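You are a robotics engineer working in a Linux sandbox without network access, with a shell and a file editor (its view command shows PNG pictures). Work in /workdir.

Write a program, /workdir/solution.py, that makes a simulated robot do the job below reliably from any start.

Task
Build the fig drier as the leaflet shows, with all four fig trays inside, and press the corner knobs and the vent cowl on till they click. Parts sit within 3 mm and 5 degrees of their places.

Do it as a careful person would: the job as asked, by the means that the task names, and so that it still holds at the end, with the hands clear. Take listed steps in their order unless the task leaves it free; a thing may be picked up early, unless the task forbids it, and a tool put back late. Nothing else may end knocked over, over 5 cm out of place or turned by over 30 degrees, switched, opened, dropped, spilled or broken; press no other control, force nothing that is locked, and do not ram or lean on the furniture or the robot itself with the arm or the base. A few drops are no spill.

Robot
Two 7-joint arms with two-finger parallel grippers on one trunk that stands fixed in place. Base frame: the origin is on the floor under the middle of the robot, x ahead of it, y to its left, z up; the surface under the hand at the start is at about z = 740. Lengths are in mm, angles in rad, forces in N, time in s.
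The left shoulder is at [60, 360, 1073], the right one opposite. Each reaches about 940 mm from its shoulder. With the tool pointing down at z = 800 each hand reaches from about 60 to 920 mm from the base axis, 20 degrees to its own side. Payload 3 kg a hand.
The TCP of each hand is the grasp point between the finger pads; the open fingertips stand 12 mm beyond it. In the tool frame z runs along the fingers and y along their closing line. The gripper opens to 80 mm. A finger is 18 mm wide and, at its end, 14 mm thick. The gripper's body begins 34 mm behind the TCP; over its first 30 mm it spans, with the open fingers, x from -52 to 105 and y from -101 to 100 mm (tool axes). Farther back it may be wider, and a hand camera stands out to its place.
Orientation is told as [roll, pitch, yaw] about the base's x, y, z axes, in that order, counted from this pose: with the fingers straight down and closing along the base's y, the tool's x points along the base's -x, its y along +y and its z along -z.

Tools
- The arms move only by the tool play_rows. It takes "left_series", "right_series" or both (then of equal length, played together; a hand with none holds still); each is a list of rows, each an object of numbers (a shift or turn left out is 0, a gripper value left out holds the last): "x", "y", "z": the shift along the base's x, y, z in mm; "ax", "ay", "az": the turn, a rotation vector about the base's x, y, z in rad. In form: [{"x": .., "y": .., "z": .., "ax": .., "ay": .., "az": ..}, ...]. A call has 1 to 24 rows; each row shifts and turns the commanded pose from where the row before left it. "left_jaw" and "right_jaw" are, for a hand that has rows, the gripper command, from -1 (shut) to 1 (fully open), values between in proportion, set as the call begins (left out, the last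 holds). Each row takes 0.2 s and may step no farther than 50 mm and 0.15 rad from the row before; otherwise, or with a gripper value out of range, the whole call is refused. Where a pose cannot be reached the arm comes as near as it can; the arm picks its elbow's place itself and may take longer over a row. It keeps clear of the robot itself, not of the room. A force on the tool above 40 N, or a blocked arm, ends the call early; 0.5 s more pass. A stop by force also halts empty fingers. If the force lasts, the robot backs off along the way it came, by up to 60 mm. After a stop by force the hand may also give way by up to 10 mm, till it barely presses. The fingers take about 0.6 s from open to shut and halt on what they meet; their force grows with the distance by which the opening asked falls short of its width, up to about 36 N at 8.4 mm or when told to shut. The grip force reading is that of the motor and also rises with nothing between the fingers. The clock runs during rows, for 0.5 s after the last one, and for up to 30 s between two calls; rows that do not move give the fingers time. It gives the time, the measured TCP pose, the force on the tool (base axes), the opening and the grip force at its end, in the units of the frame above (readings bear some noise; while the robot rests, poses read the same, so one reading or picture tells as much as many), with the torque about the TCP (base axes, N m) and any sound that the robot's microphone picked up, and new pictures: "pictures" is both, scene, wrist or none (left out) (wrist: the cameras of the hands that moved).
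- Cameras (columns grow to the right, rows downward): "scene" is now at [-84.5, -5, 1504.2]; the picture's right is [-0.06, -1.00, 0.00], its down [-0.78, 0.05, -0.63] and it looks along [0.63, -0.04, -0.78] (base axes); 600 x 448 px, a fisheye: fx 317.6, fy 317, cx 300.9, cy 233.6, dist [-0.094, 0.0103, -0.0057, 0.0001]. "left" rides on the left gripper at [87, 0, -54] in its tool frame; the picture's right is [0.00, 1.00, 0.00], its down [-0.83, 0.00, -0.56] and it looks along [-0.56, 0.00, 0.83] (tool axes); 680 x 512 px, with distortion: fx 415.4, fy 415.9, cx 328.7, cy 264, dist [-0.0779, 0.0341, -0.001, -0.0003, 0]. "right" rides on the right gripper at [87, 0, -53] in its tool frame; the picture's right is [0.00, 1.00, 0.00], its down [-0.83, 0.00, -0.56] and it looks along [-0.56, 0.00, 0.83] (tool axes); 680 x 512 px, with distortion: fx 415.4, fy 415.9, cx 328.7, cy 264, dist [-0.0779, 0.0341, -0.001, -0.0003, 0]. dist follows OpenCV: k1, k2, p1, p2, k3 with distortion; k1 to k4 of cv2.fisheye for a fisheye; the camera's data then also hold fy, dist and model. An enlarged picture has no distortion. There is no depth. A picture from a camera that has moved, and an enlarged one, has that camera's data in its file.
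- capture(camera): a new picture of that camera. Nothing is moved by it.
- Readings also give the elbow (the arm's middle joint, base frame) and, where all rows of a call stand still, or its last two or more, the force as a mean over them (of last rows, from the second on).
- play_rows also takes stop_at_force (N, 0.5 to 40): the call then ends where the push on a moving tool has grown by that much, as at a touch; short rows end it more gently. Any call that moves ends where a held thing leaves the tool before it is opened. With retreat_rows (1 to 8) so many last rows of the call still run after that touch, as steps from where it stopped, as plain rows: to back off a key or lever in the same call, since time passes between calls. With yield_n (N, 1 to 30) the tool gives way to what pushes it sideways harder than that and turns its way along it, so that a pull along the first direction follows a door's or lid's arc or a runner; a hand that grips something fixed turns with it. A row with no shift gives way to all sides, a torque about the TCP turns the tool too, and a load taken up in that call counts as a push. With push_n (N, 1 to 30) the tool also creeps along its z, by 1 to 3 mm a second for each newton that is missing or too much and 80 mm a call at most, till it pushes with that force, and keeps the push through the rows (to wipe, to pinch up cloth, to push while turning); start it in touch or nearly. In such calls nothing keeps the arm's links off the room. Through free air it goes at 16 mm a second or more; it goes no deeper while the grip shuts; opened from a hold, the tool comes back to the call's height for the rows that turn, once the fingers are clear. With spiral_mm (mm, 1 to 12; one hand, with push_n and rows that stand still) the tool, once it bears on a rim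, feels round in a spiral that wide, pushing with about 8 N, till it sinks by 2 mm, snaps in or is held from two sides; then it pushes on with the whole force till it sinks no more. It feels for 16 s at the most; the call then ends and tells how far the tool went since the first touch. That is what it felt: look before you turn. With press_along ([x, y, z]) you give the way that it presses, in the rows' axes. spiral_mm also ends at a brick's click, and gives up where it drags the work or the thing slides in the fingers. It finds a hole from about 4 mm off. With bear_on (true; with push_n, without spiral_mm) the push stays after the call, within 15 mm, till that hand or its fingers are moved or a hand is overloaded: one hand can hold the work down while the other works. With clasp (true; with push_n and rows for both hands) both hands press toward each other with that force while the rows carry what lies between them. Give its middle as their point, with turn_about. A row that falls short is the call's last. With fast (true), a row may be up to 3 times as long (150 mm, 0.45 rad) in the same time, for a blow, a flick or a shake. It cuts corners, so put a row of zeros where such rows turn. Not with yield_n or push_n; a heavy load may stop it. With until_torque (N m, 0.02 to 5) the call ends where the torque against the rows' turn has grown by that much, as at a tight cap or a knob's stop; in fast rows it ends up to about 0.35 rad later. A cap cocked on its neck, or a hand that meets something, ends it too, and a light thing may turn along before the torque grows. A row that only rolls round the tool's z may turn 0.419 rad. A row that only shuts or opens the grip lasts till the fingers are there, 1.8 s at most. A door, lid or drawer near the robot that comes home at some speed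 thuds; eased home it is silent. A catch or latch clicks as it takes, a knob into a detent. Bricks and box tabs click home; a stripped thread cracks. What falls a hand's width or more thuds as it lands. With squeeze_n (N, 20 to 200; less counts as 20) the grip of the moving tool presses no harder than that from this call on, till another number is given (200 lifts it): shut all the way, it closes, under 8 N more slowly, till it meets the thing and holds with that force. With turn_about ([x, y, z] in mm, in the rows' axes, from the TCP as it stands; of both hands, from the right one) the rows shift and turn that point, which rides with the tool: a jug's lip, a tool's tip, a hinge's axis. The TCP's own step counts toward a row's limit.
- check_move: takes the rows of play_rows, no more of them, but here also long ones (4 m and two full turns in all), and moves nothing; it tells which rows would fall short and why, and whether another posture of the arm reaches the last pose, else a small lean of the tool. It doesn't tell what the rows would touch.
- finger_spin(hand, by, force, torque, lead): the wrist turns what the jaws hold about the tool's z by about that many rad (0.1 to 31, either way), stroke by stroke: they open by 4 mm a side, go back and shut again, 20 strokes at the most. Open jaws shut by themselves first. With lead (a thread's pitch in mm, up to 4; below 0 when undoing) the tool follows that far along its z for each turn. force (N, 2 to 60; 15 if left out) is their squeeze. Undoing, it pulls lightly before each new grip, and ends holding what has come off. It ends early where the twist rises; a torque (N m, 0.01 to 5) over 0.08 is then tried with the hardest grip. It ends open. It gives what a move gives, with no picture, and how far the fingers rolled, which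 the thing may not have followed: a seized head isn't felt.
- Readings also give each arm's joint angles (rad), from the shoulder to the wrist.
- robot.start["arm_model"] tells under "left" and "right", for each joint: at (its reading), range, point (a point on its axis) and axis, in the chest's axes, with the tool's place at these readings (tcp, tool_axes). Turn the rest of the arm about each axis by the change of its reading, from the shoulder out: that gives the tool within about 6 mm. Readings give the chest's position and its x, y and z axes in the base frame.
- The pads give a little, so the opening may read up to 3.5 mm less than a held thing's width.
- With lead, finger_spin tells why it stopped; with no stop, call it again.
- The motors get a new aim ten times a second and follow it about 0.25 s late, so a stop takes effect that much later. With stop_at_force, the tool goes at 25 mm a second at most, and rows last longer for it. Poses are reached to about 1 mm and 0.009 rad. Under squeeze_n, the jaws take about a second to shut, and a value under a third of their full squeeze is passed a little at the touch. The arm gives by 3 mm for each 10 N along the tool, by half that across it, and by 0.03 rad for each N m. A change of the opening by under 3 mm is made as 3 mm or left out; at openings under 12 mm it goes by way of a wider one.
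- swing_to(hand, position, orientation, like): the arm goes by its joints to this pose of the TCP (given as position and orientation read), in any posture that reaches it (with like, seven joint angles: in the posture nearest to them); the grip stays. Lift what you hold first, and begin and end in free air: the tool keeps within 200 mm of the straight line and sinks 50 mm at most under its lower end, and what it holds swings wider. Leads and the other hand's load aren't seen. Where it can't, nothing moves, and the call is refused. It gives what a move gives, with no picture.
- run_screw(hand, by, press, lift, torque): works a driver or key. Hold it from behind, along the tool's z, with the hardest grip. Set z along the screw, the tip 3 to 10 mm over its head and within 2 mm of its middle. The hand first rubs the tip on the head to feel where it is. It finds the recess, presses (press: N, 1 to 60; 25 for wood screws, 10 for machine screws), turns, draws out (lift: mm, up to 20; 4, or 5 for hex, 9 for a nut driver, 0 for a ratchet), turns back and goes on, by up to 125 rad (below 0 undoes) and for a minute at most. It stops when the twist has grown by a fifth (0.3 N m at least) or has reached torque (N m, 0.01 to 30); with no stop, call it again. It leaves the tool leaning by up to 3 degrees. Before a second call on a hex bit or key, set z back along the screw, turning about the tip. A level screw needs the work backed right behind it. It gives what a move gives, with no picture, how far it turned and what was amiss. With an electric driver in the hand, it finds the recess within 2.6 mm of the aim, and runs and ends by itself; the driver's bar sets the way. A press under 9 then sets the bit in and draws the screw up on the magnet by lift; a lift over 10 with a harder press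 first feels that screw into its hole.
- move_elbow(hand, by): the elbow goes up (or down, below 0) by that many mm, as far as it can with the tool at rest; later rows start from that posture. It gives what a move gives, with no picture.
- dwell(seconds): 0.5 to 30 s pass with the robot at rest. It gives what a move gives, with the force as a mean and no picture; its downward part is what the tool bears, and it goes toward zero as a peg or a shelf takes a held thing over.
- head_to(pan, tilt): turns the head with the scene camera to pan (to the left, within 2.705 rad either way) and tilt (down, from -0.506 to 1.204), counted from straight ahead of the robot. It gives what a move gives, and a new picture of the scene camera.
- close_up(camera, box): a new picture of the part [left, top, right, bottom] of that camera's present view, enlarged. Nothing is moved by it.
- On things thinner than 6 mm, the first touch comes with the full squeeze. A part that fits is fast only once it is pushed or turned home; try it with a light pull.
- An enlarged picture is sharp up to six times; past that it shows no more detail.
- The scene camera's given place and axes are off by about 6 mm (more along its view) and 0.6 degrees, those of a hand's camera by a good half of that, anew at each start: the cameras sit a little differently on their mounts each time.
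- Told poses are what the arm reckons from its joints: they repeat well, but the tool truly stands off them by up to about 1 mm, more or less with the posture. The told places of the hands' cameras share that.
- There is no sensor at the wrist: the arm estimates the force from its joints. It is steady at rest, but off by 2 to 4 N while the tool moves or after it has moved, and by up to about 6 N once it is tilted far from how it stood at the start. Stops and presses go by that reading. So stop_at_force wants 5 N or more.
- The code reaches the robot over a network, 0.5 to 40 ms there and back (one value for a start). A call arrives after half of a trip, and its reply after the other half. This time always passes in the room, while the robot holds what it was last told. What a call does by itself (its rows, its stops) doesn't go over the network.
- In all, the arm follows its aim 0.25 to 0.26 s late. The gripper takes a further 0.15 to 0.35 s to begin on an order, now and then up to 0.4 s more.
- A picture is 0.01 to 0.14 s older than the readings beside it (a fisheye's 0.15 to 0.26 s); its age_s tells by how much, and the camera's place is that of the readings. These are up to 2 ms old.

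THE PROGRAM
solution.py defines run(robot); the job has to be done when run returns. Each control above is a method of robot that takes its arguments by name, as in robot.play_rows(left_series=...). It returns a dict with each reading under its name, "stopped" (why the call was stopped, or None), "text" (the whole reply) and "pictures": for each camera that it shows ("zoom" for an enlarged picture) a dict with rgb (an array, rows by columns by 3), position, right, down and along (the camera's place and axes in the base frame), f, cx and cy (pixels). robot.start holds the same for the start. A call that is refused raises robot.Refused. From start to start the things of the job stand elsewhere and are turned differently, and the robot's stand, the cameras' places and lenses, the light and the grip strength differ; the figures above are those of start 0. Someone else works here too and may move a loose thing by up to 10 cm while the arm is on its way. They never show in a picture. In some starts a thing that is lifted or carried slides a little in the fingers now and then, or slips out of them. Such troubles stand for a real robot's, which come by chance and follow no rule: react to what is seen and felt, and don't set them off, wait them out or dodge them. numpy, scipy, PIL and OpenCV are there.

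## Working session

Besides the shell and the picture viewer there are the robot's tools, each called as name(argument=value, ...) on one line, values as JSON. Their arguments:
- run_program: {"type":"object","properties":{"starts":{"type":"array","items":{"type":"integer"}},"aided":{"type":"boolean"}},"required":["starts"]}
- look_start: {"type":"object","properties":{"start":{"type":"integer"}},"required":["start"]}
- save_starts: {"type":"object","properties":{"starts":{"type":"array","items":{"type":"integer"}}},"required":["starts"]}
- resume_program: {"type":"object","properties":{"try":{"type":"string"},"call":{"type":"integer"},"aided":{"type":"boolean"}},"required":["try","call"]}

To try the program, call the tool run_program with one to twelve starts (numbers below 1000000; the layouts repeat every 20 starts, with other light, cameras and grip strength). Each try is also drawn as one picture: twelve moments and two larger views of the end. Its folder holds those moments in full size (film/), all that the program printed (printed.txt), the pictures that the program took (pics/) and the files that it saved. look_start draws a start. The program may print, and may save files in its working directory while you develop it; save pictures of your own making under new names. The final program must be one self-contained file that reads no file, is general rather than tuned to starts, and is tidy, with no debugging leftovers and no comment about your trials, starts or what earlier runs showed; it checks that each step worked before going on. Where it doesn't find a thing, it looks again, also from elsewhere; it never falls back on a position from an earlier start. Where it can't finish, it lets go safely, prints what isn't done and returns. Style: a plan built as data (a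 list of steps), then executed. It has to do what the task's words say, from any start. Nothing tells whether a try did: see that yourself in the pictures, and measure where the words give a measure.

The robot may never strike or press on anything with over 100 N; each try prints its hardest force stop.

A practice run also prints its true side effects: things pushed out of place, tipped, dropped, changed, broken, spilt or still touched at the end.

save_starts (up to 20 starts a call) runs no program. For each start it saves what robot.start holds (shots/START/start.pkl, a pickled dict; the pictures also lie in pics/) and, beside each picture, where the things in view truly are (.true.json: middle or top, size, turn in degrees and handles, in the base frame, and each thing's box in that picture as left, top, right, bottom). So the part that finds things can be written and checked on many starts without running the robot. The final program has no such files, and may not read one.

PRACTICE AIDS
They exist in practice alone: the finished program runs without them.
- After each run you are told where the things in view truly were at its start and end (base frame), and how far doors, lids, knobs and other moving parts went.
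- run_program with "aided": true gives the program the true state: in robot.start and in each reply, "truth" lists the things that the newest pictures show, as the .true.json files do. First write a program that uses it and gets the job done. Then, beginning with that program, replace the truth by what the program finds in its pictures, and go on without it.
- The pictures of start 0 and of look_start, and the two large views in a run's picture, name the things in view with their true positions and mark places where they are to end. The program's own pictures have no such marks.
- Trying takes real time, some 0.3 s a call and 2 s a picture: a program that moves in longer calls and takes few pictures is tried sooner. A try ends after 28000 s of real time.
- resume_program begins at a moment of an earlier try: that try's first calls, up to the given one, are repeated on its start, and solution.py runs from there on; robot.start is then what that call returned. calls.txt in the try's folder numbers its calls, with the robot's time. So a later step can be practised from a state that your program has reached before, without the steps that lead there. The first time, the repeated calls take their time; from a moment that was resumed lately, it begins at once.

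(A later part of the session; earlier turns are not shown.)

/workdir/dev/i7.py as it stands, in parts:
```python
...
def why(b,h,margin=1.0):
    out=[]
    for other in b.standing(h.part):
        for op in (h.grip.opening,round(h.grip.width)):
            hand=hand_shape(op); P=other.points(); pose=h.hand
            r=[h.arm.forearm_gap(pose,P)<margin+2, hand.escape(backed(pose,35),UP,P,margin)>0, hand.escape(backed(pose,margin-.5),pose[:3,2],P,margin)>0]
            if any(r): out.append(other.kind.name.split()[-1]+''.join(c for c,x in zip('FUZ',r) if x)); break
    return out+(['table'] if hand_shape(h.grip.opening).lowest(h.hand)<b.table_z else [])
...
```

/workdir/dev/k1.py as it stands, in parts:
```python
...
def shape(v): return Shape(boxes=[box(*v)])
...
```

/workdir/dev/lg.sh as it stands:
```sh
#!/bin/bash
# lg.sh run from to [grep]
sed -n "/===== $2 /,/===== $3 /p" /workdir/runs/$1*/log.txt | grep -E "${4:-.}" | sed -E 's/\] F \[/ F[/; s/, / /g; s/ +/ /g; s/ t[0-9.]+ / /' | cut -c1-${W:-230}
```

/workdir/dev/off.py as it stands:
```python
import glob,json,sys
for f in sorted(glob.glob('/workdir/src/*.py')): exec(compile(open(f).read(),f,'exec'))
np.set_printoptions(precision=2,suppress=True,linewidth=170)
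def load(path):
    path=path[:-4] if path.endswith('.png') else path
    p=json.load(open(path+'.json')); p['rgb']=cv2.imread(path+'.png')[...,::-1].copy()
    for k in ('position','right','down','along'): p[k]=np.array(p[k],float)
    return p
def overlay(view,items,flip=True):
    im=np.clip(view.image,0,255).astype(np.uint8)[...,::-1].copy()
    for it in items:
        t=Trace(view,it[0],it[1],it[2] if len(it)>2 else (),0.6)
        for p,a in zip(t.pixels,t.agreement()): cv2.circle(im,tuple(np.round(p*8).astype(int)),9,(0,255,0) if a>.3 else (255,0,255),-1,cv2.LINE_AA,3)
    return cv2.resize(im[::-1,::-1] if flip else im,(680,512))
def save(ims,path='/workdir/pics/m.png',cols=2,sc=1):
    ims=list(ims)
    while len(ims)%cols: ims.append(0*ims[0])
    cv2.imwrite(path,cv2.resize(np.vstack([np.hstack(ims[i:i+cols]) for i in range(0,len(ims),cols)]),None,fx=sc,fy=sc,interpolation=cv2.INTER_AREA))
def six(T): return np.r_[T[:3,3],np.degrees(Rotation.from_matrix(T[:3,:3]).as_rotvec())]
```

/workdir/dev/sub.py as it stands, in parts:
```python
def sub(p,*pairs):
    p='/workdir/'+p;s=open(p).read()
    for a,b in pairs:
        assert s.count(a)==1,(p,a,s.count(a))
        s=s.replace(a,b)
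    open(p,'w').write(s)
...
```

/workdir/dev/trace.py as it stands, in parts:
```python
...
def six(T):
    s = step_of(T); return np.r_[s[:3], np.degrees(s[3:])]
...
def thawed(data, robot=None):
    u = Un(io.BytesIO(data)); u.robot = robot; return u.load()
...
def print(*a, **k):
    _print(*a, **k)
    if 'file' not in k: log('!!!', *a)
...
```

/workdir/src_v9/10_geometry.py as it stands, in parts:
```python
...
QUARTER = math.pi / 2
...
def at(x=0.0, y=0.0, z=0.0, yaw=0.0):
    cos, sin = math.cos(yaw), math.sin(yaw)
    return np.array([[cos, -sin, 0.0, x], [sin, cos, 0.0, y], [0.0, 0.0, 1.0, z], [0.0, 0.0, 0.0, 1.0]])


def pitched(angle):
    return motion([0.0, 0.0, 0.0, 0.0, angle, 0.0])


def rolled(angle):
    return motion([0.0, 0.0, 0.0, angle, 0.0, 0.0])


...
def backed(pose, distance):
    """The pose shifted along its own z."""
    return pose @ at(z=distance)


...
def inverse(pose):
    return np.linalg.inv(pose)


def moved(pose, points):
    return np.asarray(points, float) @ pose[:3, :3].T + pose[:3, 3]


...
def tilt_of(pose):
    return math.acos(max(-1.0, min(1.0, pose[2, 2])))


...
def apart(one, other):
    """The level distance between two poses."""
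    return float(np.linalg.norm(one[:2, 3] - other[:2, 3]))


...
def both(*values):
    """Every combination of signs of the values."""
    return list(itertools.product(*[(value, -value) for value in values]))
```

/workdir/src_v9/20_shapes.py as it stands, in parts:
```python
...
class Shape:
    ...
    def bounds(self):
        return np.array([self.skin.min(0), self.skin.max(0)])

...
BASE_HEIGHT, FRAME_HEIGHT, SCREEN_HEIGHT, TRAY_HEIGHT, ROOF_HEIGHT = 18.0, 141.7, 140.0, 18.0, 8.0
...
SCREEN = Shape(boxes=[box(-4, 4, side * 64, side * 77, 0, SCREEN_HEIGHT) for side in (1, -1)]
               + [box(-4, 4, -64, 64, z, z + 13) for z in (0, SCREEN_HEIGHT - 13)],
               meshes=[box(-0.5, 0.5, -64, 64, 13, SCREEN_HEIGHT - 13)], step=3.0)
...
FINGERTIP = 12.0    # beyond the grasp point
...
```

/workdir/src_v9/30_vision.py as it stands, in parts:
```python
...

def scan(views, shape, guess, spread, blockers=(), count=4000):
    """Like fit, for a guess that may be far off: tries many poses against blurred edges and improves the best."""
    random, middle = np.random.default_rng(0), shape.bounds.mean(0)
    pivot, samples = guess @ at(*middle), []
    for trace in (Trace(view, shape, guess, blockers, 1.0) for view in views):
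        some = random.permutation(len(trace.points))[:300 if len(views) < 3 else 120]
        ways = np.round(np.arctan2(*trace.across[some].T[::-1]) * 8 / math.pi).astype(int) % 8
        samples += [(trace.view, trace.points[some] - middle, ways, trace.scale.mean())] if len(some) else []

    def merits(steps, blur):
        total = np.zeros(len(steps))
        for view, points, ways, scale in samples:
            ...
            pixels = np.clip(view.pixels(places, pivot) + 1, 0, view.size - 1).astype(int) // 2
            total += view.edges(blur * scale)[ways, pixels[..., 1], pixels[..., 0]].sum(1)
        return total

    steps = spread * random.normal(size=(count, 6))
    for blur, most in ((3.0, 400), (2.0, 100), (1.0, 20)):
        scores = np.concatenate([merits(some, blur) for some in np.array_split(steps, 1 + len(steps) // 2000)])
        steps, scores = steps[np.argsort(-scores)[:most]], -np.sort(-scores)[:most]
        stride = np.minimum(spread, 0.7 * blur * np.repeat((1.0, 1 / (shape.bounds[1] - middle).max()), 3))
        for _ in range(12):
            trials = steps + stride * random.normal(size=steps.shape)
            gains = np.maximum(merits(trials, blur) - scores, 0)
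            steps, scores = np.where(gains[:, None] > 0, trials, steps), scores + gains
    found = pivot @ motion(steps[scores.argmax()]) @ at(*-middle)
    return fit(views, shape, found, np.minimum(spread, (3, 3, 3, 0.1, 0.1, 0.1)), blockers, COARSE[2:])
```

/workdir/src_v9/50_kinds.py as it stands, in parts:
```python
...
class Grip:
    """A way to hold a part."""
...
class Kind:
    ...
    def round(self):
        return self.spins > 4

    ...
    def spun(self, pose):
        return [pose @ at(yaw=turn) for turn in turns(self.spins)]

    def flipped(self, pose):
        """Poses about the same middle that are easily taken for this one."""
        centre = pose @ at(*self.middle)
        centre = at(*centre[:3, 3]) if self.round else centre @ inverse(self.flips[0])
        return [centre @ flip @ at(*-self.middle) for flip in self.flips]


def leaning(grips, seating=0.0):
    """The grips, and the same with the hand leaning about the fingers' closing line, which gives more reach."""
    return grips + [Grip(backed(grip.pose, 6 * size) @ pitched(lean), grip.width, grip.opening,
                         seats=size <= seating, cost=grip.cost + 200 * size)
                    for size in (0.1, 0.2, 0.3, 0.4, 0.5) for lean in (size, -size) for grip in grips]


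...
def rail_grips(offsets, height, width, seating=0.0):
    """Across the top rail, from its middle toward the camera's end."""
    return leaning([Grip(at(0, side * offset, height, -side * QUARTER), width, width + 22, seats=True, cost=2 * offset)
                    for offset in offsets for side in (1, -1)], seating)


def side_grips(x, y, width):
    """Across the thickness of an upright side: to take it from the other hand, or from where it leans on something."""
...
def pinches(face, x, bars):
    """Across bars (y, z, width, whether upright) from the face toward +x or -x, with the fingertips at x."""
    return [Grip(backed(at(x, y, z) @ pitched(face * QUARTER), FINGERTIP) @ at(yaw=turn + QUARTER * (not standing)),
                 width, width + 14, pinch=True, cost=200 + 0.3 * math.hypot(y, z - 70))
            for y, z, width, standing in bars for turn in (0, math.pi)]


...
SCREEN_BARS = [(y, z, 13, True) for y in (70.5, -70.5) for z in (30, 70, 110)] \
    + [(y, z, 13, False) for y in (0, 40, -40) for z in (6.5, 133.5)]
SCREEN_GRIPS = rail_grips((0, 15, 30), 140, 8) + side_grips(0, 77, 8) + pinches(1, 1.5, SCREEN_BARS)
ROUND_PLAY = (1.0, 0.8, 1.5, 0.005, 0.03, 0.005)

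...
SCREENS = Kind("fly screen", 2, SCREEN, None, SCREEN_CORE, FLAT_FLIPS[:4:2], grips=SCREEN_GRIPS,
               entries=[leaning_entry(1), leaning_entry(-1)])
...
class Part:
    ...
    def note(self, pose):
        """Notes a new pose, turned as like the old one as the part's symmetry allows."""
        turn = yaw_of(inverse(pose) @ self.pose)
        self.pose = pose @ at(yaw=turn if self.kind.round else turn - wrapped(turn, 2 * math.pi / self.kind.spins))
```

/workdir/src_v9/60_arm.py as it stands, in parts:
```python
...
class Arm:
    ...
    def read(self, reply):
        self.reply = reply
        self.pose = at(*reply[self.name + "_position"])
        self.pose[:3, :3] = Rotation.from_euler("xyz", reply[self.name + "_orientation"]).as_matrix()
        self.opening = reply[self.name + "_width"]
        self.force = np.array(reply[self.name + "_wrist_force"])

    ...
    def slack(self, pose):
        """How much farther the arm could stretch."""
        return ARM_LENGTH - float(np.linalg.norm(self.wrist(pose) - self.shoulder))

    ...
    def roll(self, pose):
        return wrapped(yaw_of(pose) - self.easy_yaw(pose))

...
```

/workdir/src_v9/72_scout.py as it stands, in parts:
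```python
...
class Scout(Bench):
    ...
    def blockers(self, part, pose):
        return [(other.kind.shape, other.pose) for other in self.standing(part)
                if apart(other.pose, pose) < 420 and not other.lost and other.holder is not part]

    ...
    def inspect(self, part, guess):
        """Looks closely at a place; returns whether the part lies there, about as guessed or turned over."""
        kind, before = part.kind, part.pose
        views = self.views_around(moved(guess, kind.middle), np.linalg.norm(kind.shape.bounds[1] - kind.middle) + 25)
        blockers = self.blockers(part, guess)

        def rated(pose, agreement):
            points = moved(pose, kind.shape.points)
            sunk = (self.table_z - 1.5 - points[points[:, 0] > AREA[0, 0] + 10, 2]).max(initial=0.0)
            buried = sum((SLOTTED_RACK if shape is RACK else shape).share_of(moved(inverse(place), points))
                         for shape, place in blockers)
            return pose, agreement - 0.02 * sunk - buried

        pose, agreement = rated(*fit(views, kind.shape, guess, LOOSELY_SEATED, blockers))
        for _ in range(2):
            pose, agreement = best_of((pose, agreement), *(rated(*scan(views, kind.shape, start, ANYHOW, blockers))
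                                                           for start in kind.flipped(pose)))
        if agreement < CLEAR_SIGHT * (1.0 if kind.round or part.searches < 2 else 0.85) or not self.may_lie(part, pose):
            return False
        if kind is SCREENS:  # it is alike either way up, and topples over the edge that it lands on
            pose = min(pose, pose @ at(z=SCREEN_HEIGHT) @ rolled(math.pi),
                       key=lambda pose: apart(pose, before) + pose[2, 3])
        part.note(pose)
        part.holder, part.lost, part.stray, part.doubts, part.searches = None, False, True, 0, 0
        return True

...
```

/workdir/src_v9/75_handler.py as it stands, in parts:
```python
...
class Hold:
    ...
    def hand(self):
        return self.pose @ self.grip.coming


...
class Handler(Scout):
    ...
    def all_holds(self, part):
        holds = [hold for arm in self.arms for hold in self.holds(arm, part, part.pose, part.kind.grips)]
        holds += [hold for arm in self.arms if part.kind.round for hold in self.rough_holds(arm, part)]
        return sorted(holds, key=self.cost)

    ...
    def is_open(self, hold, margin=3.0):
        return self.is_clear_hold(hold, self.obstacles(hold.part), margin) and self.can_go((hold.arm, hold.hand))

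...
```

```bash
cd /workdir && W=200 dev/lg.sh 048_start78 14 15 | grep -nE "!!!|grip|adj|feel|STOP" | head -70
```

```text
9:407 grip right fly screen 0 tilt 0.00
14:412 feel<close_on r 7 [ 0. -2.1 -25.9] -> [835.7 -168.8 882.7] [-0.087 0.0 -0.002 F[-1.2 0.9 -0.3] w 29.9 
18:415 !!! harness opens the jaws fly screen [762.8 -67.7 942.7]
21:418 !!! slide the front screen down: the fly screen was dropped by the harness
37:441 !!! inspect fly screen True q [55.3 54.6 51.7 51.4] mid [736.0 -42.8 837.4] tilt 94 true [742.0 -43.0] z769.0 yaw1.0 tilt4 19s
46:449 grip right fly screen 65 tilt 0.06
51:454 feel<close_on r 7 [ -1.8 -0.6 -25.9] -> [712.2 -43.2 912.0] [-0.021 0.064 0.017 F[-0.4 1.9 -0.2] w 34.1 
57:462 adj sight_load SCREEN n1 q 0.79 0.44 [-0.8 -0.8 0.5 0.1 -0.2 0.4] at [602.8 211.8 923.4 10.2 61.9 149.4] rel [0.0 0.0 0.0 -0.0 -0.0 -0.0] true [617.0 254.0] z880.0 yaw70.0 tilt45
60:464 grip left fly screen 0 tilt 0.79
64:468 feel<close_on l 7 [ -6. -17.4 -18.4] -> [635.2 305.3 1023.3] [-0.002 0.789 1.227 F[0.6 0.9 -0.8] w 30.4 
71:475 adj sight_load SCREEN n1 q 0.92 [-2.2 -0.3 11.9 -0.1 0.1 -0.1] at [604.8 217.9 934.2 10.5 61.6 149.2] true [617.0 255.0] z880.0 yaw70.0 tilt45
74:479 adj line_up SCREEN n1 q 0.67 0.68 0.70 0.62 [1.1 0.8 0.7 0.2 -0.3 -0.1] [0.0 1.9 0.3 -0.1 -0.2 0.6] at [652.3 106.2 942.6 -0.1 0.3 91.4] rel [1.3 66.7 201.5 -0.0 0.7 91.0] true [644.0 105.0] z928.
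77:482 engage<stand_in l 24 [ 1.7 -14.2 -9.5] -> [653.3 118.2 1030.8] [-0.101 -0.017 -0.007 F[-0.9 1.1 1.5] w 7.3 STOP touch row 23 
78:484 adj engage SCREEN n3 q 0.65 0.60 0.56 0.56 [-0.5 -0.3 0.8 0.2 -0.2 -0.1] [-0.4 0.3 1.3 0.0 7.7 -0.0] at [635.9 107.1 906.0 0.6 9.9 89.6] rel [-15.2 67.9 164.9 0.6 10.2 89.3] true [634.0 110.0] z88
83:490 adj line_up SCREEN n1 q 0.78 0.61 0.52 0.65 [0.4 0.2 0.8 0.2 -0.0 -0.0] [0.6 0.3 -1.6 0.9 0.1 0.2] at [653.6 107.4 917.7 0.9 -0.8 91.1] rel [1.4 68.0 176.5 0.7 -0.6 90.8] true [644.0 102.0] z902.0
85:492 engage<stand_in l 24 [ 1.6 -14.2 -9.6] -> [654.4 117.3 1028.7] [-0.101 -0.148 0.003 F[-1.2 0.2 0.0] w 7.3 STOP touch row 24 
86:494 adj engage SCREEN n1 q 0.67 0.91 0.49 0.61 [1.1 1.3 2.4 0.3 -0.1 0.0] [-0.1 -1.0 0.9 -2.3 0.3 -0.6] at [653.4 102.5 902.4 -6.0 5.3 89.2] rel [0.3 61.8 159.7 -6.1 5.6 88.9] true [644.0 109.0] z887.
91:500 adj line_up SCREEN n4 q 0.72 0.87 0.44 0.43 [3.9 -2.0 2.4 -0.0 -0.7 0.3] [-0.0 -0.5 1.6 -0.2 -1.4 -0.1] at [652.3 101.2 928.6 -1.0 -1.8 90.0] rel [1.1 60.7 186.1 -0.5 -1.3 89.4] true [639.0 100.0]
97:507 adj engage SCREEN n3 q 0.80 0.58 0.51 0.57 [-3.8 -1.4 -0.3 -0.0 -0.4 -0.2] [-4.7 0.6 -11.8 1.2 13.2 0.7] at [623.1 109.8 887.0 10.8 9.3 91.4] rel [-25.6 70.9 147.4 11.1 9.5 90.9] true [630.0 106.0
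102:513 adj line_up SCREEN n3 q 0.73 0.43 0.50 0.52 [1.3 1.9 1.4 0.1 0.2 -0.2] [-0.2 0.5 -0.5 1.4 -1.4 -0.1] at [656.4 107.0 918.5 -0.6 -2.5 90.3] rel [3.5 66.9 176.9 -0.8 -2.6 90.1] true [645.0 102.0] z9
106:518 adj engage SCREEN n3 q 0.71 0.40 0.52 0.57 [-0.3 -0.1 1.2 0.1 0.1 -0.1] [-0.1 0.1 0.4 -0.2 -0.0 0.0] at [652.0 106.9 893.8 -0.1 0.4 90.6] rel [-0.3 66.7 152.4 -0.2 0.4 90.4] true [643.0 104.0] z89
108:520 feel<stand_in l 24 [ 0. 0. -95.9] -> [655.3 105.2 1014.4] [-0.007 -0.321 -0.016 F[-0.4 1.2 -1.0] w 7.3 STOP touch row 7 
109:522 adj stand_in SCREEN n3 q 0.76 0.40 0.53 0.59 [-0.2 0.3 1.9 0.1 0.2 -0.2] [-0.3 0.3 -1.7 -0.1 0.2 0.1] at [652.3 107.5 874.3 0.2 0.1 90.2] rel [-0.3 66.9 132.1 -0.1 -0.0 90.2] true [643.0 104.0] z8
111:524 feel<stand_in l 24 [ 0. 0. -94.] -> [655.2 105.7 997.6] [-0.007 -0.326 -0.016 F[-1.8 -0.2 2.3] w 7.3 STOP touch row 7 
113:527 adj stand_in SCREEN n4 q 0.69 0.56 0.51 0.64 [-0.9 0.7 1.8 -0.0 0.1 0.0] [-0.2 -0.9 0.2 -2.2 1.0 -0.3] at [650.0 102.3 857.6 -0.8 2.3 89.2] rel [-2.1 60.7 115.8 -0.8 2.2 89.4] true [643.0 105.0] z
117:531 feel<stand_in l 24 [ 0. 0. -92.7] -> [655.8 107.2 903.3] [0.028 -0.349 -0.019 F[1.8 -0.5 0.7] w 7.3 
121:536 adj stand_in SCREEN n3 q 0.80 0.90 0.46 0.68 [0.6 -0.4 1.2 -0.1 -0.0 -0.0] [-0.0 -3.6 13.6 -0.1 1.1 -0.3] at [655.7 108.1 772.8 -1.0 0.8 89.3] rel [3.6 67.1 31.6 -0.9 0.7 89.7] true [648.0 110.0] 
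122:536 !!! slide the front screen down: the fly screen does not sit in its place
125:538 grip left fly screen 1 tilt 0.02
128:541 feel<close_on l 7 [ -0.4 0.4 -26. ] -> [656.2 110.9 913.9] [0.016 0.016 -0.009 F[-0.5 0.2 0.4] w 30.4 
132:546 adj line_up SCREEN n1 q 0.66 0.90 0.53 0.54 [0.2 -1.2 1.9 -0.1 -0.1 0.5] [0.5 0.8 -1.1 -0.9 -1.3 0.0] at [653.6 103.6 917.3 -0.0 -1.8 -90.1] rel [2.0 63.4 175.5 0.0 -1.7 -90.3] true [644.0 104.0] 
137:552 adj engage SCREEN n1 q 0.65 0.92 0.55 0.53 [-0.0 -0.2 1.2 -0.2 -0.1 0.1] [-0.3 0.4 -0.6 0.2 0.2 0.0] at [650.6 107.4 894.1 -0.1 0.0 -89.8] rel [-0.8 67.4 153.0 -0.1 0.2 -90.0] true [642.0 107.0] z
143:558 feel<stand_in l 24 [ 0. 0. -95.8] -> [650.3 105.4 1011.4] [0.011 0.012 0.005 F[-0.1 -0.2 0.4] w 7.0 STOP touch row 9 
144:560 adj stand_in SCREEN n1 q 0.63 0.88 0.52 0.53 [1.4 -0.8 -0.2 -0.1 -0.1 -0.2] [-0.1 -0.3 -1.5 0.1 0.1 -0.1] at [651.3 106.5 868.3 0.4 -0.2 -89.8] rel [-1.8 67.4 128.5 0.4 -0.0 -89.9] true [643.0 106
150:566 feel<stand_in l 24 [ 0. 0. -93.2] -> [652.9 105.8 918.3] [0.004 0.011 0.0 F[2.2 0.7 0.3] w 7.0 
151:567 feel<stand_in l 4 [ 0. 0. -15.5] -> [653.5 105.5 914.8] [0.004 0.011 0.0 F[3.2 0.4 -0.5] w 7.0 STOP touch row 4 
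153:570 adj stand_in SCREEN n2 q 0.52 0.93 0.34 0.68 [-1.4 1.1 1.1 0.0 -0.1 0.6] [0.5 0.2 2.8 0.4 0.0 0.0] at [655.1 106.8 774.5 0.4 -0.2 -90.1] rel [9.0 73.2 33.3 0.3 -0.2 -90.5] true [646.0 106.0] z758.
159:576 feel<stand_in l 4 [ 0. 0. -13.5] -> [647.2 100.5 917.0] [0.007 0.017 0.007 F[0.7 3.0 1.0] w 7.3 STOP touch row 3 
161:579 adj stand_in SCREEN n2 q 0.37 0.93 0.29 0.69 [0.4 -1.5 -0.5 0.2 -0.3 -0.1] [-0.5 -0.4 0.1 0.8 -3.3 -0.3] at [655.5 103.9 777.1 3.5 -1.8 -90.0] rel [11.0 73.2 37.2 3.1 -1.7 -89.9] true [643.0 103.0
162:579 !!! slide the front screen down: the fly screen is not seen at the drier
165:583 adj line_up SCREEN n4 q 0.56 0.84 0.55 0.47 [0.4 -0.5 0.2 0.2 0.1 -0.2] [-0.6 0.4 1.3 1.2 -2.8 0.4] at [645.0 105.2 924.8 2.7 -2.7 -89.5] rel [-7.2 66.7 184.3 2.6 -3.0 -90.0] true [633.0 104.0] z9
170:589 adj engage SCREEN n3 q 0.65 0.79 0.54 0.42 [0.3 -0.3 -0.2 0.1 0.1 -0.1] [-0.5 -0.5 -1.5 2.1 -2.2 0.1] at [656.7 110.2 891.2 4.0 0.0 -89.6] rel [4.0 71.5 151.1 4.0 -0.2 -90.0] true [643.0 103.0] z8
174:594 adj line_up SCREEN n2 q 0.58 0.88 0.56 0.52 [-0.4 1.6 1.9 -0.0 -0.1 0.3] [-0.0 0.1 0.9 1.4 0.1 -0.1] at [649.3 105.7 920.2 0.8 1.2 -90.0] rel [-1.5 66.3 178.3 0.8 1.2 -90.5] true [639.0 98.0] z901
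181:602 adj engage SCREEN n1 q 0.64 0.81 0.55 0.55 [0.7 0.0 1.5 -0.1 -0.1 -0.0] [0.3 -0.1 0.3 -0.2 -0.1 0.0] at [651.8 105.7 894.2 -0.1 -1.0 -89.3] rel [0.3 66.1 152.7 -0.1 -0.9 -89.7] true [640.0 98.0] z
184:605 feel<stand_in l 24 [ 0. 0. -93.9] -> [651.8 106.0 1030.9] [-0.077 0.107 0.002 F[0.8 -0.9 -0.8] w 7.3 STOP touch row 4 
185:607 adj stand_in SCREEN n1 q 0.58 0.81 0.55 0.53 [-0.7 0.3 1.9 -0.1 -0.1 -0.0] [-0.3 0.0 0.4 -0.1 -0.1 -0.1] at [651.3 106.6 892.2 -0.1 -0.1 -89.5] rel [0.4 66.6 150.3 -0.1 0.0 -89.9] true [640.0 98.0
187:609 feel<stand_in l 24 [ 0. 0. -94.4] -> [651.6 105.8 1030.8] [-0.075 0.107 0.0 F[0.4 -0.5 -1.1] w 7.3 STOP touch row 3 
188:611 adj stand_in SCREEN n3 q 0.60 0.87 0.55 0.56 [0.4 -0.1 1.6 -0.2 -0.2 -0.0] [0.1 -0.2 -0.5 0.1 -0.3 -0.1] at [651.8 106.6 891.6 0.2 -0.3 -89.7] rel [1.0 66.6 150.1 0.2 0.0 -90.1] true [640.0 98.0] 
190:613 feel<stand_in l 24 [ 0. 0. -94.6] -> [651.5 106.5 1030.7] [-0.077 0.107 0.0 F[0.6 -0.6 -0.7] w 7.3 STOP touch row 3 
191:615 adj stand_in SCREEN n1 q 0.59 0.91 0.54 0.53 [-0.1 -0.0 1.6 -0.2 -0.2 -0.0] [0.1 -0.1 0.0 0.0 0.0 0.0] at [651.8 107.0 891.5 0.1 -0.3 -89.6] rel [1.1 67.0 149.9 0.1 0.0 -90.0] true [640.0 98.0] z8
193:617 feel<stand_in l 24 [ 0. 0. -94.5] -> [651.3 106.0 1030.6] [-0.075 0.104 0.0 F[0.8 0.1 0.3] w 7.3 STOP touch row 3 
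194:619 adj stand_in SCREEN n1 q 0.53 0.90 0.54 0.52 [0.1 0.1 1.7 -0.1 -0.2 -0.1] [0.1 0.1 -0.1 0.0 0.1 -0.1] at [651.9 107.0 891.3 0.3 -0.3 -89.8] rel [1.0 67.0 149.6 0.3 0.0 -90.0] true [640.0 98.0] z87
196:620 !!! slide the front screen down: the fly screen jams
198:623 adj line_up SCREEN n1 q 0.64 0.79 0.54 0.51 [-0.6 -0.1 1.7 -0.1 0.1 0.1] [-0.1 0.2 0.1 0.1 0.3 0.1] at [647.4 105.3 919.9 -0.2 0.0 -89.9] rel [-3.7 65.4 178.2 -0.0 0.1 -90.2] true [637.0 97.0] z90
206:632 adj engage SCREEN n1 q 0.66 0.95 0.54 0.54 [1.1 -0.1 1.8 -0.2 -0.1 -0.1] [0.1 -0.0 -0.3 -1.1 0.0 0.2] at [652.1 103.2 893.6 -1.4 -1.1 -89.6] rel [0.3 63.2 151.9 -1.3 -0.9 -89.9] true [642.0 98.0] 
210:637 adj line_up SCREEN n1 q 0.55 0.88 0.54 0.55 [0.6 -0.3 1.5 -0.1 -0.2 0.1] [-0.0 0.1 -0.6 -0.0 0.0 0.2] at [649.5 105.7 918.4 -0.3 -0.0 -89.5] rel [-2.3 66.2 176.9 -0.4 0.2 -89.9] true [639.0 99.0] 
214:642 adj engage SCREEN n1 q 0.61 0.91 0.52 0.56 [-1.2 0.1 1.2 -0.2 -0.2 -0.2] [-0.0 0.0 1.2 0.2 -0.0 0.0] at [653.0 106.6 895.5 0.3 -0.2 -89.5] rel [2.1 66.8 154.4 0.3 0.1 -89.7] true [642.0 99.0] z877
218:647 adj line_up SCREEN n1 q 0.56 0.92 0.57 0.53 [0.0 0.1 1.2 -0.1 -0.1 0.1] [0.2 0.2 -0.6 -0.3 0.0 0.1] at [649.2 105.3 917.9 -0.0 -0.2 -89.8] rel [-2.3 65.4 176.8 0.0 -0.0 -90.1] true [638.0 99.0] z9
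223:653 adj engage SCREEN n3 q 0.63 0.70 0.54 0.58 [-1.2 0.2 1.7 -0.3 -0.1 -0.1] [-1.7 -0.0 0.3 -1.4 0.6 -0.2] at [650.1 103.5 893.1 -2.0 -0.9 -89.6] rel [-0.2 63.2 151.6 -1.8 -0.5 -89.8] true [643.0 101.
228:659 adj line_up SCREEN n4 q 0.53 0.74 0.51 0.56 [2.3 0.6 2.1 -0.2 -0.1 0.2] [1.6 -0.1 -1.0 1.7 -0.7 0.1] at [650.4 113.1 919.0 1.6 0.9 -89.7] rel [-1.6 73.1 177.0 1.7 1.1 -90.0] true [640.0 105.0] z90
236:668 adj engage SCREEN n4 q 0.54 0.43 0.53 0.60 [-2.4 -2.0 0.9 -0.2 -0.3 -0.3] [-16.4 -1.4 -10.3 -3.3 12.2 -0.4] at [602.7 98.5 892.4 -12.4 7.0 -90.1] rel [-45.5 58.9 151.8 -12.4 7.4 -90.3] true [627.0
241:674 adj line_up SCREEN n3 q 0.70 0.52 0.50 0.63 [3.3 2.7 1.1 -0.1 0.0 0.4] [0.8 0.8 -0.8 -0.8 1.1 0.4] at [645.9 100.9 922.6 -1.3 -0.2 -89.8] rel [-6.8 61.0 181.4 -1.3 -0.2 -90.1] true [654.0 102.0] z
248:682 adj engage SCREEN n4 q 0.32 0.50 0.40 0.63 [0.0 -0.1 2.9 0.2 -0.5 0.6] [0.5 -0.4 -2.7 0.3 -0.5 -0.2] at [655.9 108.9 890.5 0.6 -0.2 -90.2] rel [8.6 75.0 147.2 0.1 0.1 -90.7] true [661.0 108.0] z89
253:688 adj line_up SCREEN n2 q 0.49 0.47 0.46 0.68 [0.0 0.1 0.5 -0.0 -0.5 0.1] [-0.1 -0.7 -0.8 0.8 0.2 -0.2] at [645.1 107.0 920.1 0.4 -0.2 -89.7] rel [-2.7 67.7 179.5 0.0 0.2 -90.1] true [651.0 106.0] z
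258:694 adj engage SCREEN n4 q 0.30 0.46 0.35 0.66 [-1.5 -1.7 -0.7 -0.0 0.2 -0.0] [-1.2 0.3 1.8 -0.7 0.1 -0.2] at [645.7 103.4 893.2 -0.3 -1.0 -90.1] rel [0.0 72.4 153.8 -0.2 -1.2 -90.5] true [653.0 104.0
261:696 !!! slide the front screen down: the fly screen does not go in
264:700 adj line_up SCREEN n2 q 0.50 0.51 0.42 0.69 [-0.1 1.6 0.8 -0.1 -0.3 -0.2] [-1.0 -0.2 0.7 0.5 -0.0 -0.1] at [641.0 103.8 919.1 0.2 0.2 -89.1] rel [-4.1 64.8 178.3 -0.0 0.5 -89.5] true [650.0 103.0]
271:708 adj engage SCREEN n2 q 0.26 0.48 0.35 0.66 [-1.4 -0.6 0.4 -0.1 0.1 0.2] [-0.8 0.4 2.1 -0.5 -0.1 -0.0] at [644.7 104.7 895.1 -0.1 -0.6 -90.0] rel [0.4 72.7 154.8 0.0 -0.6 -90.4] true [654.0 105.0] 
276:714 adj line_up SCREEN n2 q 0.45 0.51 0.46 0.67 [1.0 -0.1 0.7 -0.3 -0.2 -0.2] [0.6 -0.0 0.4 0.3 -0.0 -0.1] at [641.7 102.1 924.2 0.7 0.2 -89.2] rel [-3.2 62.4 183.7 0.8 0.5 -89.8] true [651.0 101.0] z
281:720 adj engage SCREEN n4 q 0.42 0.48 0.46 0.63 [-1.3 -0.4 0.9 -0.3 -0.0 -0.3] [-0.2 0.6 3.1 -1.4 0.4 0.1] at [644.6 103.2 896.3 -1.5 -1.3 -89.8] rel [0.4 63.3 155.6 -1.3 -1.1 -90.2] true [655.0 107.0]
```

```bash
cd /workdir && ls runs/048_start72 | grep -vE "^o[0-9]" | head -60; ls runs/048_start72/film; cat dev/rp.py | head -40; cat dev/i7.py; cat dev/hd.py
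```

```text
calls.txt
film
film.png
found0113.pkl
found0221.pkl
found0260.pkl
found0287.pkl
found0325.pkl
found0362.pkl
found0400.pkl
found0440.pkl
found0478.pkl
found0535.pkl
hunt0105.pkl
hunt0210.pkl
hunt0230.pkl
hunt0269.pkl
hunt0296.pkl
hunt0334.pkl
hunt0371.pkl
hunt0409.pkl
hunt0449.pkl
hunt0488.pkl
hunt0524.pkl
insp0111.pkl
insp0219.pkl
insp0242.pkl
insp0249.pkl
insp0258.pkl
insp0276.pkl
insp0285.pkl
insp0303.pkl
insp0314.pkl
insp0322.pkl
insp0341.pkl
insp0352.pkl
insp0360.pkl
insp0378.pkl
insp0389.pkl
insp0398.pkl
insp0417.pkl
insp0429.pkl
insp0437.pkl
insp0456.pkl
insp0467.pkl
insp0475.pkl
insp0495.pkl
insp0506.pkl
insp0512.pkl
insp0533.pkl
log.txt
lost0097.pkl
lost0196.pkl
lost0221.pkl
lost0260.pkl
lost0287.pkl
lost0325.pkl
lost0362.pkl
lost0400.pkl
lost0440.pkl
00_0s.png
01_42s.png
02_88s.png
03_119s.png
04_170s.png
05_245s.png
06_359s.png
07_519s.png
08_729s.png
09_865s.png
10_1022s.png
11_1177s.png
# replay of saved measurements: entries(run) -> list of dicts; replay(e) runs Scout.measure on the saved pictures
exec(open('/workdir/dev/hd.py').read())
import re
def entries(run):
    d=glob.glob('/workdir/runs/'+run+'*')[0]; f=open(d+'/measures.pkl','rb'); out=[]
    files=sorted(glob.glob(d+'/pics/*.png'),key=lambda f:int(f.split('/')[-1].split('_')[0])); num={}; n=0
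    for l in open(d+'/calls.txt'):
        w=l.split()
        if w and w[0].isdigit() and ('close_up' in l or 'head_to' in l): n+=1; num[int(w[0])]=files[2+n] if 2+n<len(files) else None
    tags={int(l.split()[0]):l.split()[2:4] for l in open(d+'/log.txt') if ' adj ' in l}
    while True:
        try: e=pickle.load(f)
        except EOFError: return out
        e['files']=[num.get(e['calls']+1+i) for i in range(len(e['shots']))]; e['tag']=tags.get(e['calls']+len(e['shots']),['','']); e['run']=run; out.append(e)
class Rb:
    def __init__(s,files): s.f=list(files)
    def close_up(s,**k): return {'pictures':{'zoom':load(s.f.pop(0))}}
def opened(e): return thawed(e['state'],Rb(e['files']))
Scout.measure=_measure
exec(open('/workdir/dev/hd.py').read())
def why(b,h,margin=1.0):
    out=[]
    for other in b.standing(h.part):
        for op in (h.grip.opening,round(h.grip.width)):
            hand=hand_shape(op); P=other.points(); pose=h.hand
            r=[h.arm.forearm_gap(pose,P)<margin+2, hand.escape(backed(pose,35),UP,P,margin)>0, hand.escape(backed(pose,margin-.5),pose[:3,2],P,margin)>0]
            if any(r): out.append(other.kind.name.split()[-1]+''.join(c for c,x in zip('FUZ',r) if x)); break
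    return out+(['table'] if hand_shape(h.grip.opening).lowest(h.hand)<b.table_z else [])
if __name__=='__main__':
  d=pk('041_start40/insp0185'); b,part=d['b'],d['part']; b.views_around=lambda *a:d['views']; b.can_go=lambda *a:True
  _inspect(b,part,d['guess'])
  H=[h for h in b.all_holds(part) if not h.grip.pinch]
  print(len(H),sum(b.is_open(h,1.) for h in H))
  for h in [h for h in H if not h.grip.seats and h.grip.pose[2,3]<120][:14]: print(h.arm.name,np.round(six(h.grip.pose)[:3]),round(tilt_of(h.hand),2),round(h.arm.roll(h.hand),2),why(b,h))
exec(open('/workdir/dev/off.py').read())
import os,time;os.chdir('/tmp');exec(open('/workdir/dev/trace.py').read())
fit,adjust=_fit0,_adjust
def pk(path):
    d=pickle.load(open(glob.glob('/workdir/runs/'+path+'*')[0],'rb'));d['b'],d['part']=thawed(d['state']);d['views']=unpack(d['views']);return d
def picno(run,call):
    n=0
    for l in open(glob.glob('/workdir/runs/'+run+'*')[0]+'/calls.txt'):
        w=l.split()
        if w and w[0].isdigit() and int(w[0])<=call and ('close_up' in l or 'head_to' in l): n+=1
    return n
def state(run,n): return thawed(open(glob.glob('/workdir/runs/'+run+'*')[0]+f'/state{n:02d}.pkl','rb').read())[0]
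def shot(run,call,arm): return View(load(sorted(glob.glob(glob.glob('/workdir/runs/'+run+'*')[0]+'/pics/*.png'),key=lambda f:int(f.split('/')[-1].split('_')[0]))[2+picno(run,call)]),arm.mount_error)
```

```bash
cd /workdir && cat dev/mt.py | head -30; python3 - <<'E'
from PIL import Image
import glob
ims=[]
for r in ('048_start72','048_start73'):
    fs=sorted(glob.glob(f'/workdir/runs/{r}/o*insp*.jpg'))
    last=fs[-1].split('/')[-1][:5]
    g=[f for f in fs if f.split('/')[-1].startswith(last)]
    ims+= [Image.open(f).resize((510,384)) for f in g[::2][:3]]
W=Image.new('RGB',(1530,768))
for i,im in enumerate(ims): W.paste(im,((i%3)*510,(i//3)*384))
W.save('/workdir/pics/m.png')
E
```

```text
import sys,glob,cv2,numpy as np
# mt.py run cols scale n1 n2 ... (overlay numbers, or pN for raw picture N, or fN for film frame)
run=glob.glob('/workdir/runs/'+sys.argv[1]+'*')[0];cols=int(sys.argv[2]);sc=float(sys.argv[3]);ims=[]
for a in sys.argv[4:]:
    fs=sorted(glob.glob(f'{run}/pics/{int(a[1:]):03d}_*.png') if a[0]=='p' else glob.glob(f'{run}/film/{int(a[1:]):02d}*.png') if a[0]=='f' else glob.glob(f'{run}/o{int(a):04d}_*.jpg'))
    for f in fs:
        im=cv2.imread(f)
        if a[0]=='p' and im.shape[1]==680: im=im[::-1,::-1]
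        im=cv2.resize(im,(680,512)).copy();cv2.putText(im,f.split('/')[-1],(4,16),0,.55,(255,255,0),2);ims.append(im)
while len(ims)%cols: ims.append(0*ims[0])
cv2.imwrite('/workdir/pics/m.png',cv2.resize(np.vstack([np.hstack(ims[i:i+cols]) for i in range(0,len(ims),cols)]),None,fx=sc,fy=sc,interpolation=cv2.INTER_AREA))
```

View /workdir/pics/m.png

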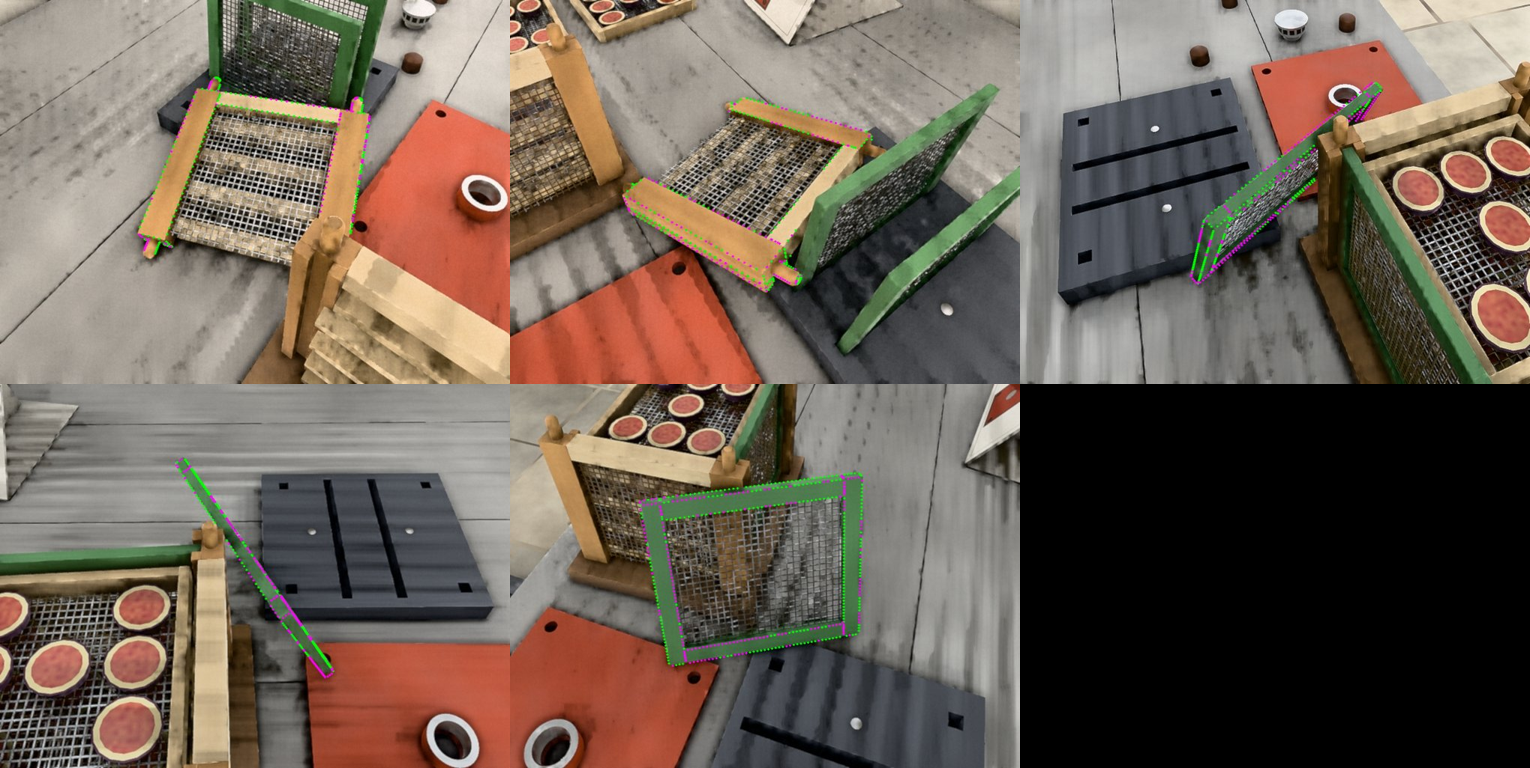

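```bash
cd /workdir && cat > /tmp/w1.py <<'E'
__name__='x'
exec(open('/workdir/dev/i7.py').read())
import collections
for run in ('048_start72','048_start73'):
    f=sorted(glob.glob(f'/workdir/runs/{run}/found*.pkl'))
    b=thawed(open(f[-1],'rb').read())[0]; b.can_go=lambda *a:True
    part=[p for p in b.parts if p.stray and not p.holder][0]
    print(run,part.kind.name,six(part.pose),moved(part.pose,part.kind.middle))
    H=b.all_holds(part); print(len(H))
    for h in H[:22]: print(' ',h.arm.name,'pinch'*h.grip.pinch,np.round(six(h.grip.pose)[:3]),'at',np.round(h.hand[:3,3]),round(tilt_of(h.hand),2),round(h.arm.roll(h.hand),2),round(h.arm.slack(h.hand)),why(b,h))
    print([ (h.arm.name,h.grip.pinch,np.round(six(h.grip.pose)[:3])) for h in H if b.is_open(h,1.)])
E
python3 /tmp/w1.py | head -60
```

```text
048_start72 side frame [763.08 -72.44 762.56  44.19  68.04 -63.53] [ 786.36 -140.96  773.79]
13
  right pinch [-16.   0. 135.] at [ 806. -192.  810.] 0.26 -0.68 26 ['screenZ', 'screenZ']
  right pinch [-16.   0. 135.] at [ 806. -192.  810.] 0.26 2.46 26 ['screenZ', 'screenZ']
  right pinch [-16. -68.  70.] at [ 721. -154.  800.] 0.26 -2.33 93 ['frameUZ']
  right pinch [-16. -68.  70.] at [ 721. -154.  800.] 0.26 0.81 93 ['screenZ']
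  left pinch [-16. -68.  30.] at [ 708. -117.  790.] 0.26 0.17 26 ['frameUZ']
  right pinch [-16. -68. 110.] at [ 734. -190.  809.] 0.26 -2.28 95 ['frameZ', 'screenZ']
  right pinch [-16. -68. 110.] at [ 734. -190.  809.] 0.26 0.86 95 ['screenZ', 'screenZ']
  right pinch [-16. -68.  30.] at [ 708. -117.  790.] 0.26 0.75 90 ['frameUZ']
  right pinch [-16. -68.  30.] at [ 708. -117.  790.] 0.26 -2.39 90 ['frameUZ']
  right  [  0. -68. 156.] at [ 749. -237.  806.] 1.13 0.87 27 ['rackUZ', 'screenUZ', 'screenZ', 'table']
  right  [  0. -68. 157.] at [ 749. -237.  806.] 1.03 0.88 33 ['rackUZ', 'screenUZ', 'screenZ', 'table']
  right  [  0. -68. 158.] at [ 749. -238.  806.] 0.93 0.88 40 ['rackZ', 'screenUZ', 'screenZ']
  right  [  0. -68. 158.] at [ 749. -238.  806.] 0.83 0.89 47 ['rackZ', 'screenUZ', 'screenZ']
[]
048_start73 fly screen [ 753.19 -117.43  760.85  -21.03   12.29  117.64] [741.37 -96.3  826.53]
198
  right  [  0.   0. 140.] at [730. -75. 892.] 0.35 -0.68 83 ['frameZ', 'screenZ']
  right  [  0.   0. 140.] at [730. -75. 892.] 0.35 -0.68 83 ['frameZ', 'screenZ']
  left  [  0.   0. 140.] at [730. -75. 892.] 0.35 1.87 68 ['frameZ', 'screenZ']
  left  [  0.   0. 140.] at [730. -75. 892.] 0.35 1.87 68 ['frameZ', 'screenZ']
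  left  [  0.   0. 140.] at [730. -75. 892.] 0.35 -1.27 68 ['frameZ', 'screenZ']
  left  [  0.   0. 140.] at [730. -75. 892.] 0.35 -1.27 68 ['frameZ', 'screenZ']
  right  [  0.   0. 141.] at [729. -75. 893.] 0.37 -0.7 62 ['frameZ', 'screenZ']
  right  [  0.   0. 141.] at [729. -75. 893.] 0.37 -0.7 62 ['frameZ', 'screenZ']
  right  [  0.   0. 141.] at [729. -75. 893.] 0.37 -0.66 104 ['frameZ', 'screenZ']
  right  [  0.   0. 141.] at [729. -75. 893.] 0.37 -0.66 104 ['frameZ', 'screenZ']
  left  [  0.   0. 141.] at [729. -75. 893.] 0.37 1.85 58 ['frameZ', 'screenZ']
  left  [  0.   0. 141.] at [729. -75. 893.] 0.37 1.85 58 ['frameZ', 'screenZ']
  left  [  0.   0. 141.] at [729. -75. 893.] 0.37 1.89 77 ['frameZ', 'screenZ']
  left  [  0.   0. 141.] at [729. -75. 893.] 0.37 1.89 77 ['frameZ', 'screenZ']
  right  [  0. -15. 140.] at [716. -82. 892.] 0.35 -0.68 98 ['frameZ', 'screenZ', 'trayZ']
  right  [  0.  15. 140.] at [716. -82. 892.] 0.35 -0.68 98 ['frameZ', 'screenZ', 'trayZ']
  left  [  0.   0. 141.] at [729. -75. 893.] 0.37 -1.25 77 ['frameZ', 'screenZ']
  left  [  0.   0. 141.] at [729. -75. 893.] 0.37 -1.25 77 ['frameZ', 'screenZ']
  left  [  0.   0. 141.] at [729. -75. 893.] 0.37 -1.29 58 ['frameZ', 'screenZ']
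  left  [  0.   0. 141.] at [729. -75. 893.] 0.37 -1.29 58 ['frameZ', 'screenZ']
  left  [  0. -15. 140.] at [716. -82. 892.] 0.35 1.89 75 ['frameZ', 'screenZ', 'trayZ']
  left  [  0.  15. 140.] at [716. -82. 892.] 0.35 1.89 75 ['frameZ', 'screenZ', 'trayZ']
[]
```

```bash
cd /workdir && python3 - <<'E'
exec(open('dev/sub.py').read())
sub('src/30_vision.py',
('''def scan(views, shape, guess, spread, blockers=(), count=4000):
    """Like fit, for a guess that may be far off: tries many poses against blurred edges and improves the best."""
    random, middle = np.random.default_rng(0), shape.bounds.mean(0)
''','''def scan(views, shape, guess, spread, blockers=(), count=4000, about=None):
    """Like fit, for a guess that may be far off: tries many poses against blurred edges and improves the best.

    The poses are turned about the shape's middle, or about the origin of another pose.
    """
    random = np.random.default_rng(0)
    middle = shape.bounds.mean(0) if about is None else (inverse(guess) @ about)[:3, 3]
'''),
("1 / (shape.bounds[1] - middle).max()","1 / np.abs(shape.bounds - middle).max()"))
sub('src/50_kinds.py',
('''    def flipped(self, pose):''','''    def twins(self, pose):
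        """The poses in which the part is just the same: a screen is so even upside down."""
        return self.spun(pose) + (self.spun(pose @ at(z=SCREEN_HEIGHT) @ rolled(math.pi)) if self.shape is SCREEN else [])

    def flipped(self, pose):'''),
('''    return [Grip(backed(at(x, y, z) @ pitched(face * QUARTER), FINGERTIP) @ at(yaw=turn + QUARTER * (not standing)),
                 width, width + 14, pinch=True, cost=200 + 0.3 * math.hypot(y, z - 70))
            for y, z, width, standing in bars for turn in (0, math.pi)]
''','''    return [Grip(backed(at(x, y, z) @ pitched(face * QUARTER) @ at(yaw=turn + QUARTER * (not standing)) @ pitched(lean),
                        FINGERTIP + 6 * abs(lean)),
                 width, width + 14, pinch=True, cost=200 + 0.3 * math.hypot(y, z - 70) + 1000 * abs(lean))
            for y, z, width, standing in bars for turn in (0, math.pi) for lean in (0.0, 0.2, -0.2, 0.4, -0.4)]
'''),
('''SCREEN_GRIPS = rail_grips((0, 15, 30), 140, 8) + side_grips(0, 77, 8) + pinches(1, 1.5, SCREEN_BARS)
''','''CORNER_GRIPS = leaning([Grip(at(0, y, SCREEN_HEIGHT, yaw), 8, 20, cost=300) for y, yaw in both(62, QUARTER)])
SCREEN_GRIPS = rail_grips((0, 15, 30), 140, 8) + side_grips(0, 77, 8) + CORNER_GRIPS + pinches(1, 1.5, SCREEN_BARS)
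'''))
sub('src/72_scout.py',
('''        blockers = self.blockers(part, guess)

        def rated''','''        blockers = self.blockers(part, guess)
        if len(views) < 2:
            return False

        def rated'''),
('''        if kind is SCREENS:  # it is alike either way up, and topples over the edge that it lands on
            pose = min(pose, pose @ at(z=SCREEN_HEIGHT) @ rolled(math.pi),
                       key=lambda pose: apart(pose, before) + pose[2, 3])
        part.note(pose)
''','''        part.note(min(kind.twins(pose), key=lambda pose: apart(pose, before) + pose[2, 3]))  # it topples over its foot
'''))
E
python3 /tmp/w1.py | grep -E "^\[|^048|^[0-9]" | cut -c1-900; cat dev/off.py | head -20
```

```text
048_start72 side frame [763.08 -72.44 762.56  44.19  68.04 -63.53] [ 786.36 -140.96  773.79]
40
[]
048_start73 fly screen [ 753.19 -117.43  760.85  -21.03   12.29  117.64] [741.37 -96.3  826.53]
303
[('left', False, array([  0., -62., 141.])), ('left', False, array([  0.,  62., 141.])), ('left', False, array([  0., -62., 141.])), ('left', False, array([  0.,  62., 141.])), ('right', True, array([ 14., -70., 113.])), ('right', True, array([ 14., -70.,  73.])), ('right', True, array([ 15., -70.,  36.])), ('right', True, array([ 15., -70., 116.])), ('right', True, array([ 15., -70.,  76.]))]
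import glob,json,sys
for f in sorted(glob.glob('/workdir/src/*.py')): exec(compile(open(f).read(),f,'exec'))
np.set_printoptions(precision=2,suppress=True,linewidth=170)
def load(path):
    path=path[:-4] if path.endswith('.png') else path
    p=json.load(open(path+'.json')); p['rgb']=cv2.imread(path+'.png')[...,::-1].copy()
    for k in ('position','right','down','along'): p[k]=np.array(p[k],float)
    return p
def overlay(view,items,flip=True):
    im=np.clip(view.image,0,255).astype(np.uint8)[...,::-1].copy()
    for it in items:
        t=Trace(view,it[0],it[1],it[2] if len(it)>2 else (),0.6)
        for p,a in zip(t.pixels,t.agreement()): cv2.circle(im,tuple(np.round(p*8).astype(int)),9,(0,255,0) if a>.3 else (255,0,255),-1,cv2.LINE_AA,3)
    return cv2.resize(im[::-1,::-1] if flip else im,(680,512))
def save(ims,path='/workdir/pics/m.png',cols=2,sc=1):
    ims=list(ims)
    while len(ims)%cols: ims.append(0*ims[0])
    cv2.imwrite(path,cv2.resize(np.vstack([np.hstack(ims[i:i+cols]) for i in range(0,len(ims),cols)]),None,fx=sc,fy=sc,interpolation=cv2.INTER_AREA))
def six(T): return np.r_[T[:3,3],np.degrees(Rotation.from_matrix(T[:3,:3]).as_rotvec())]
```

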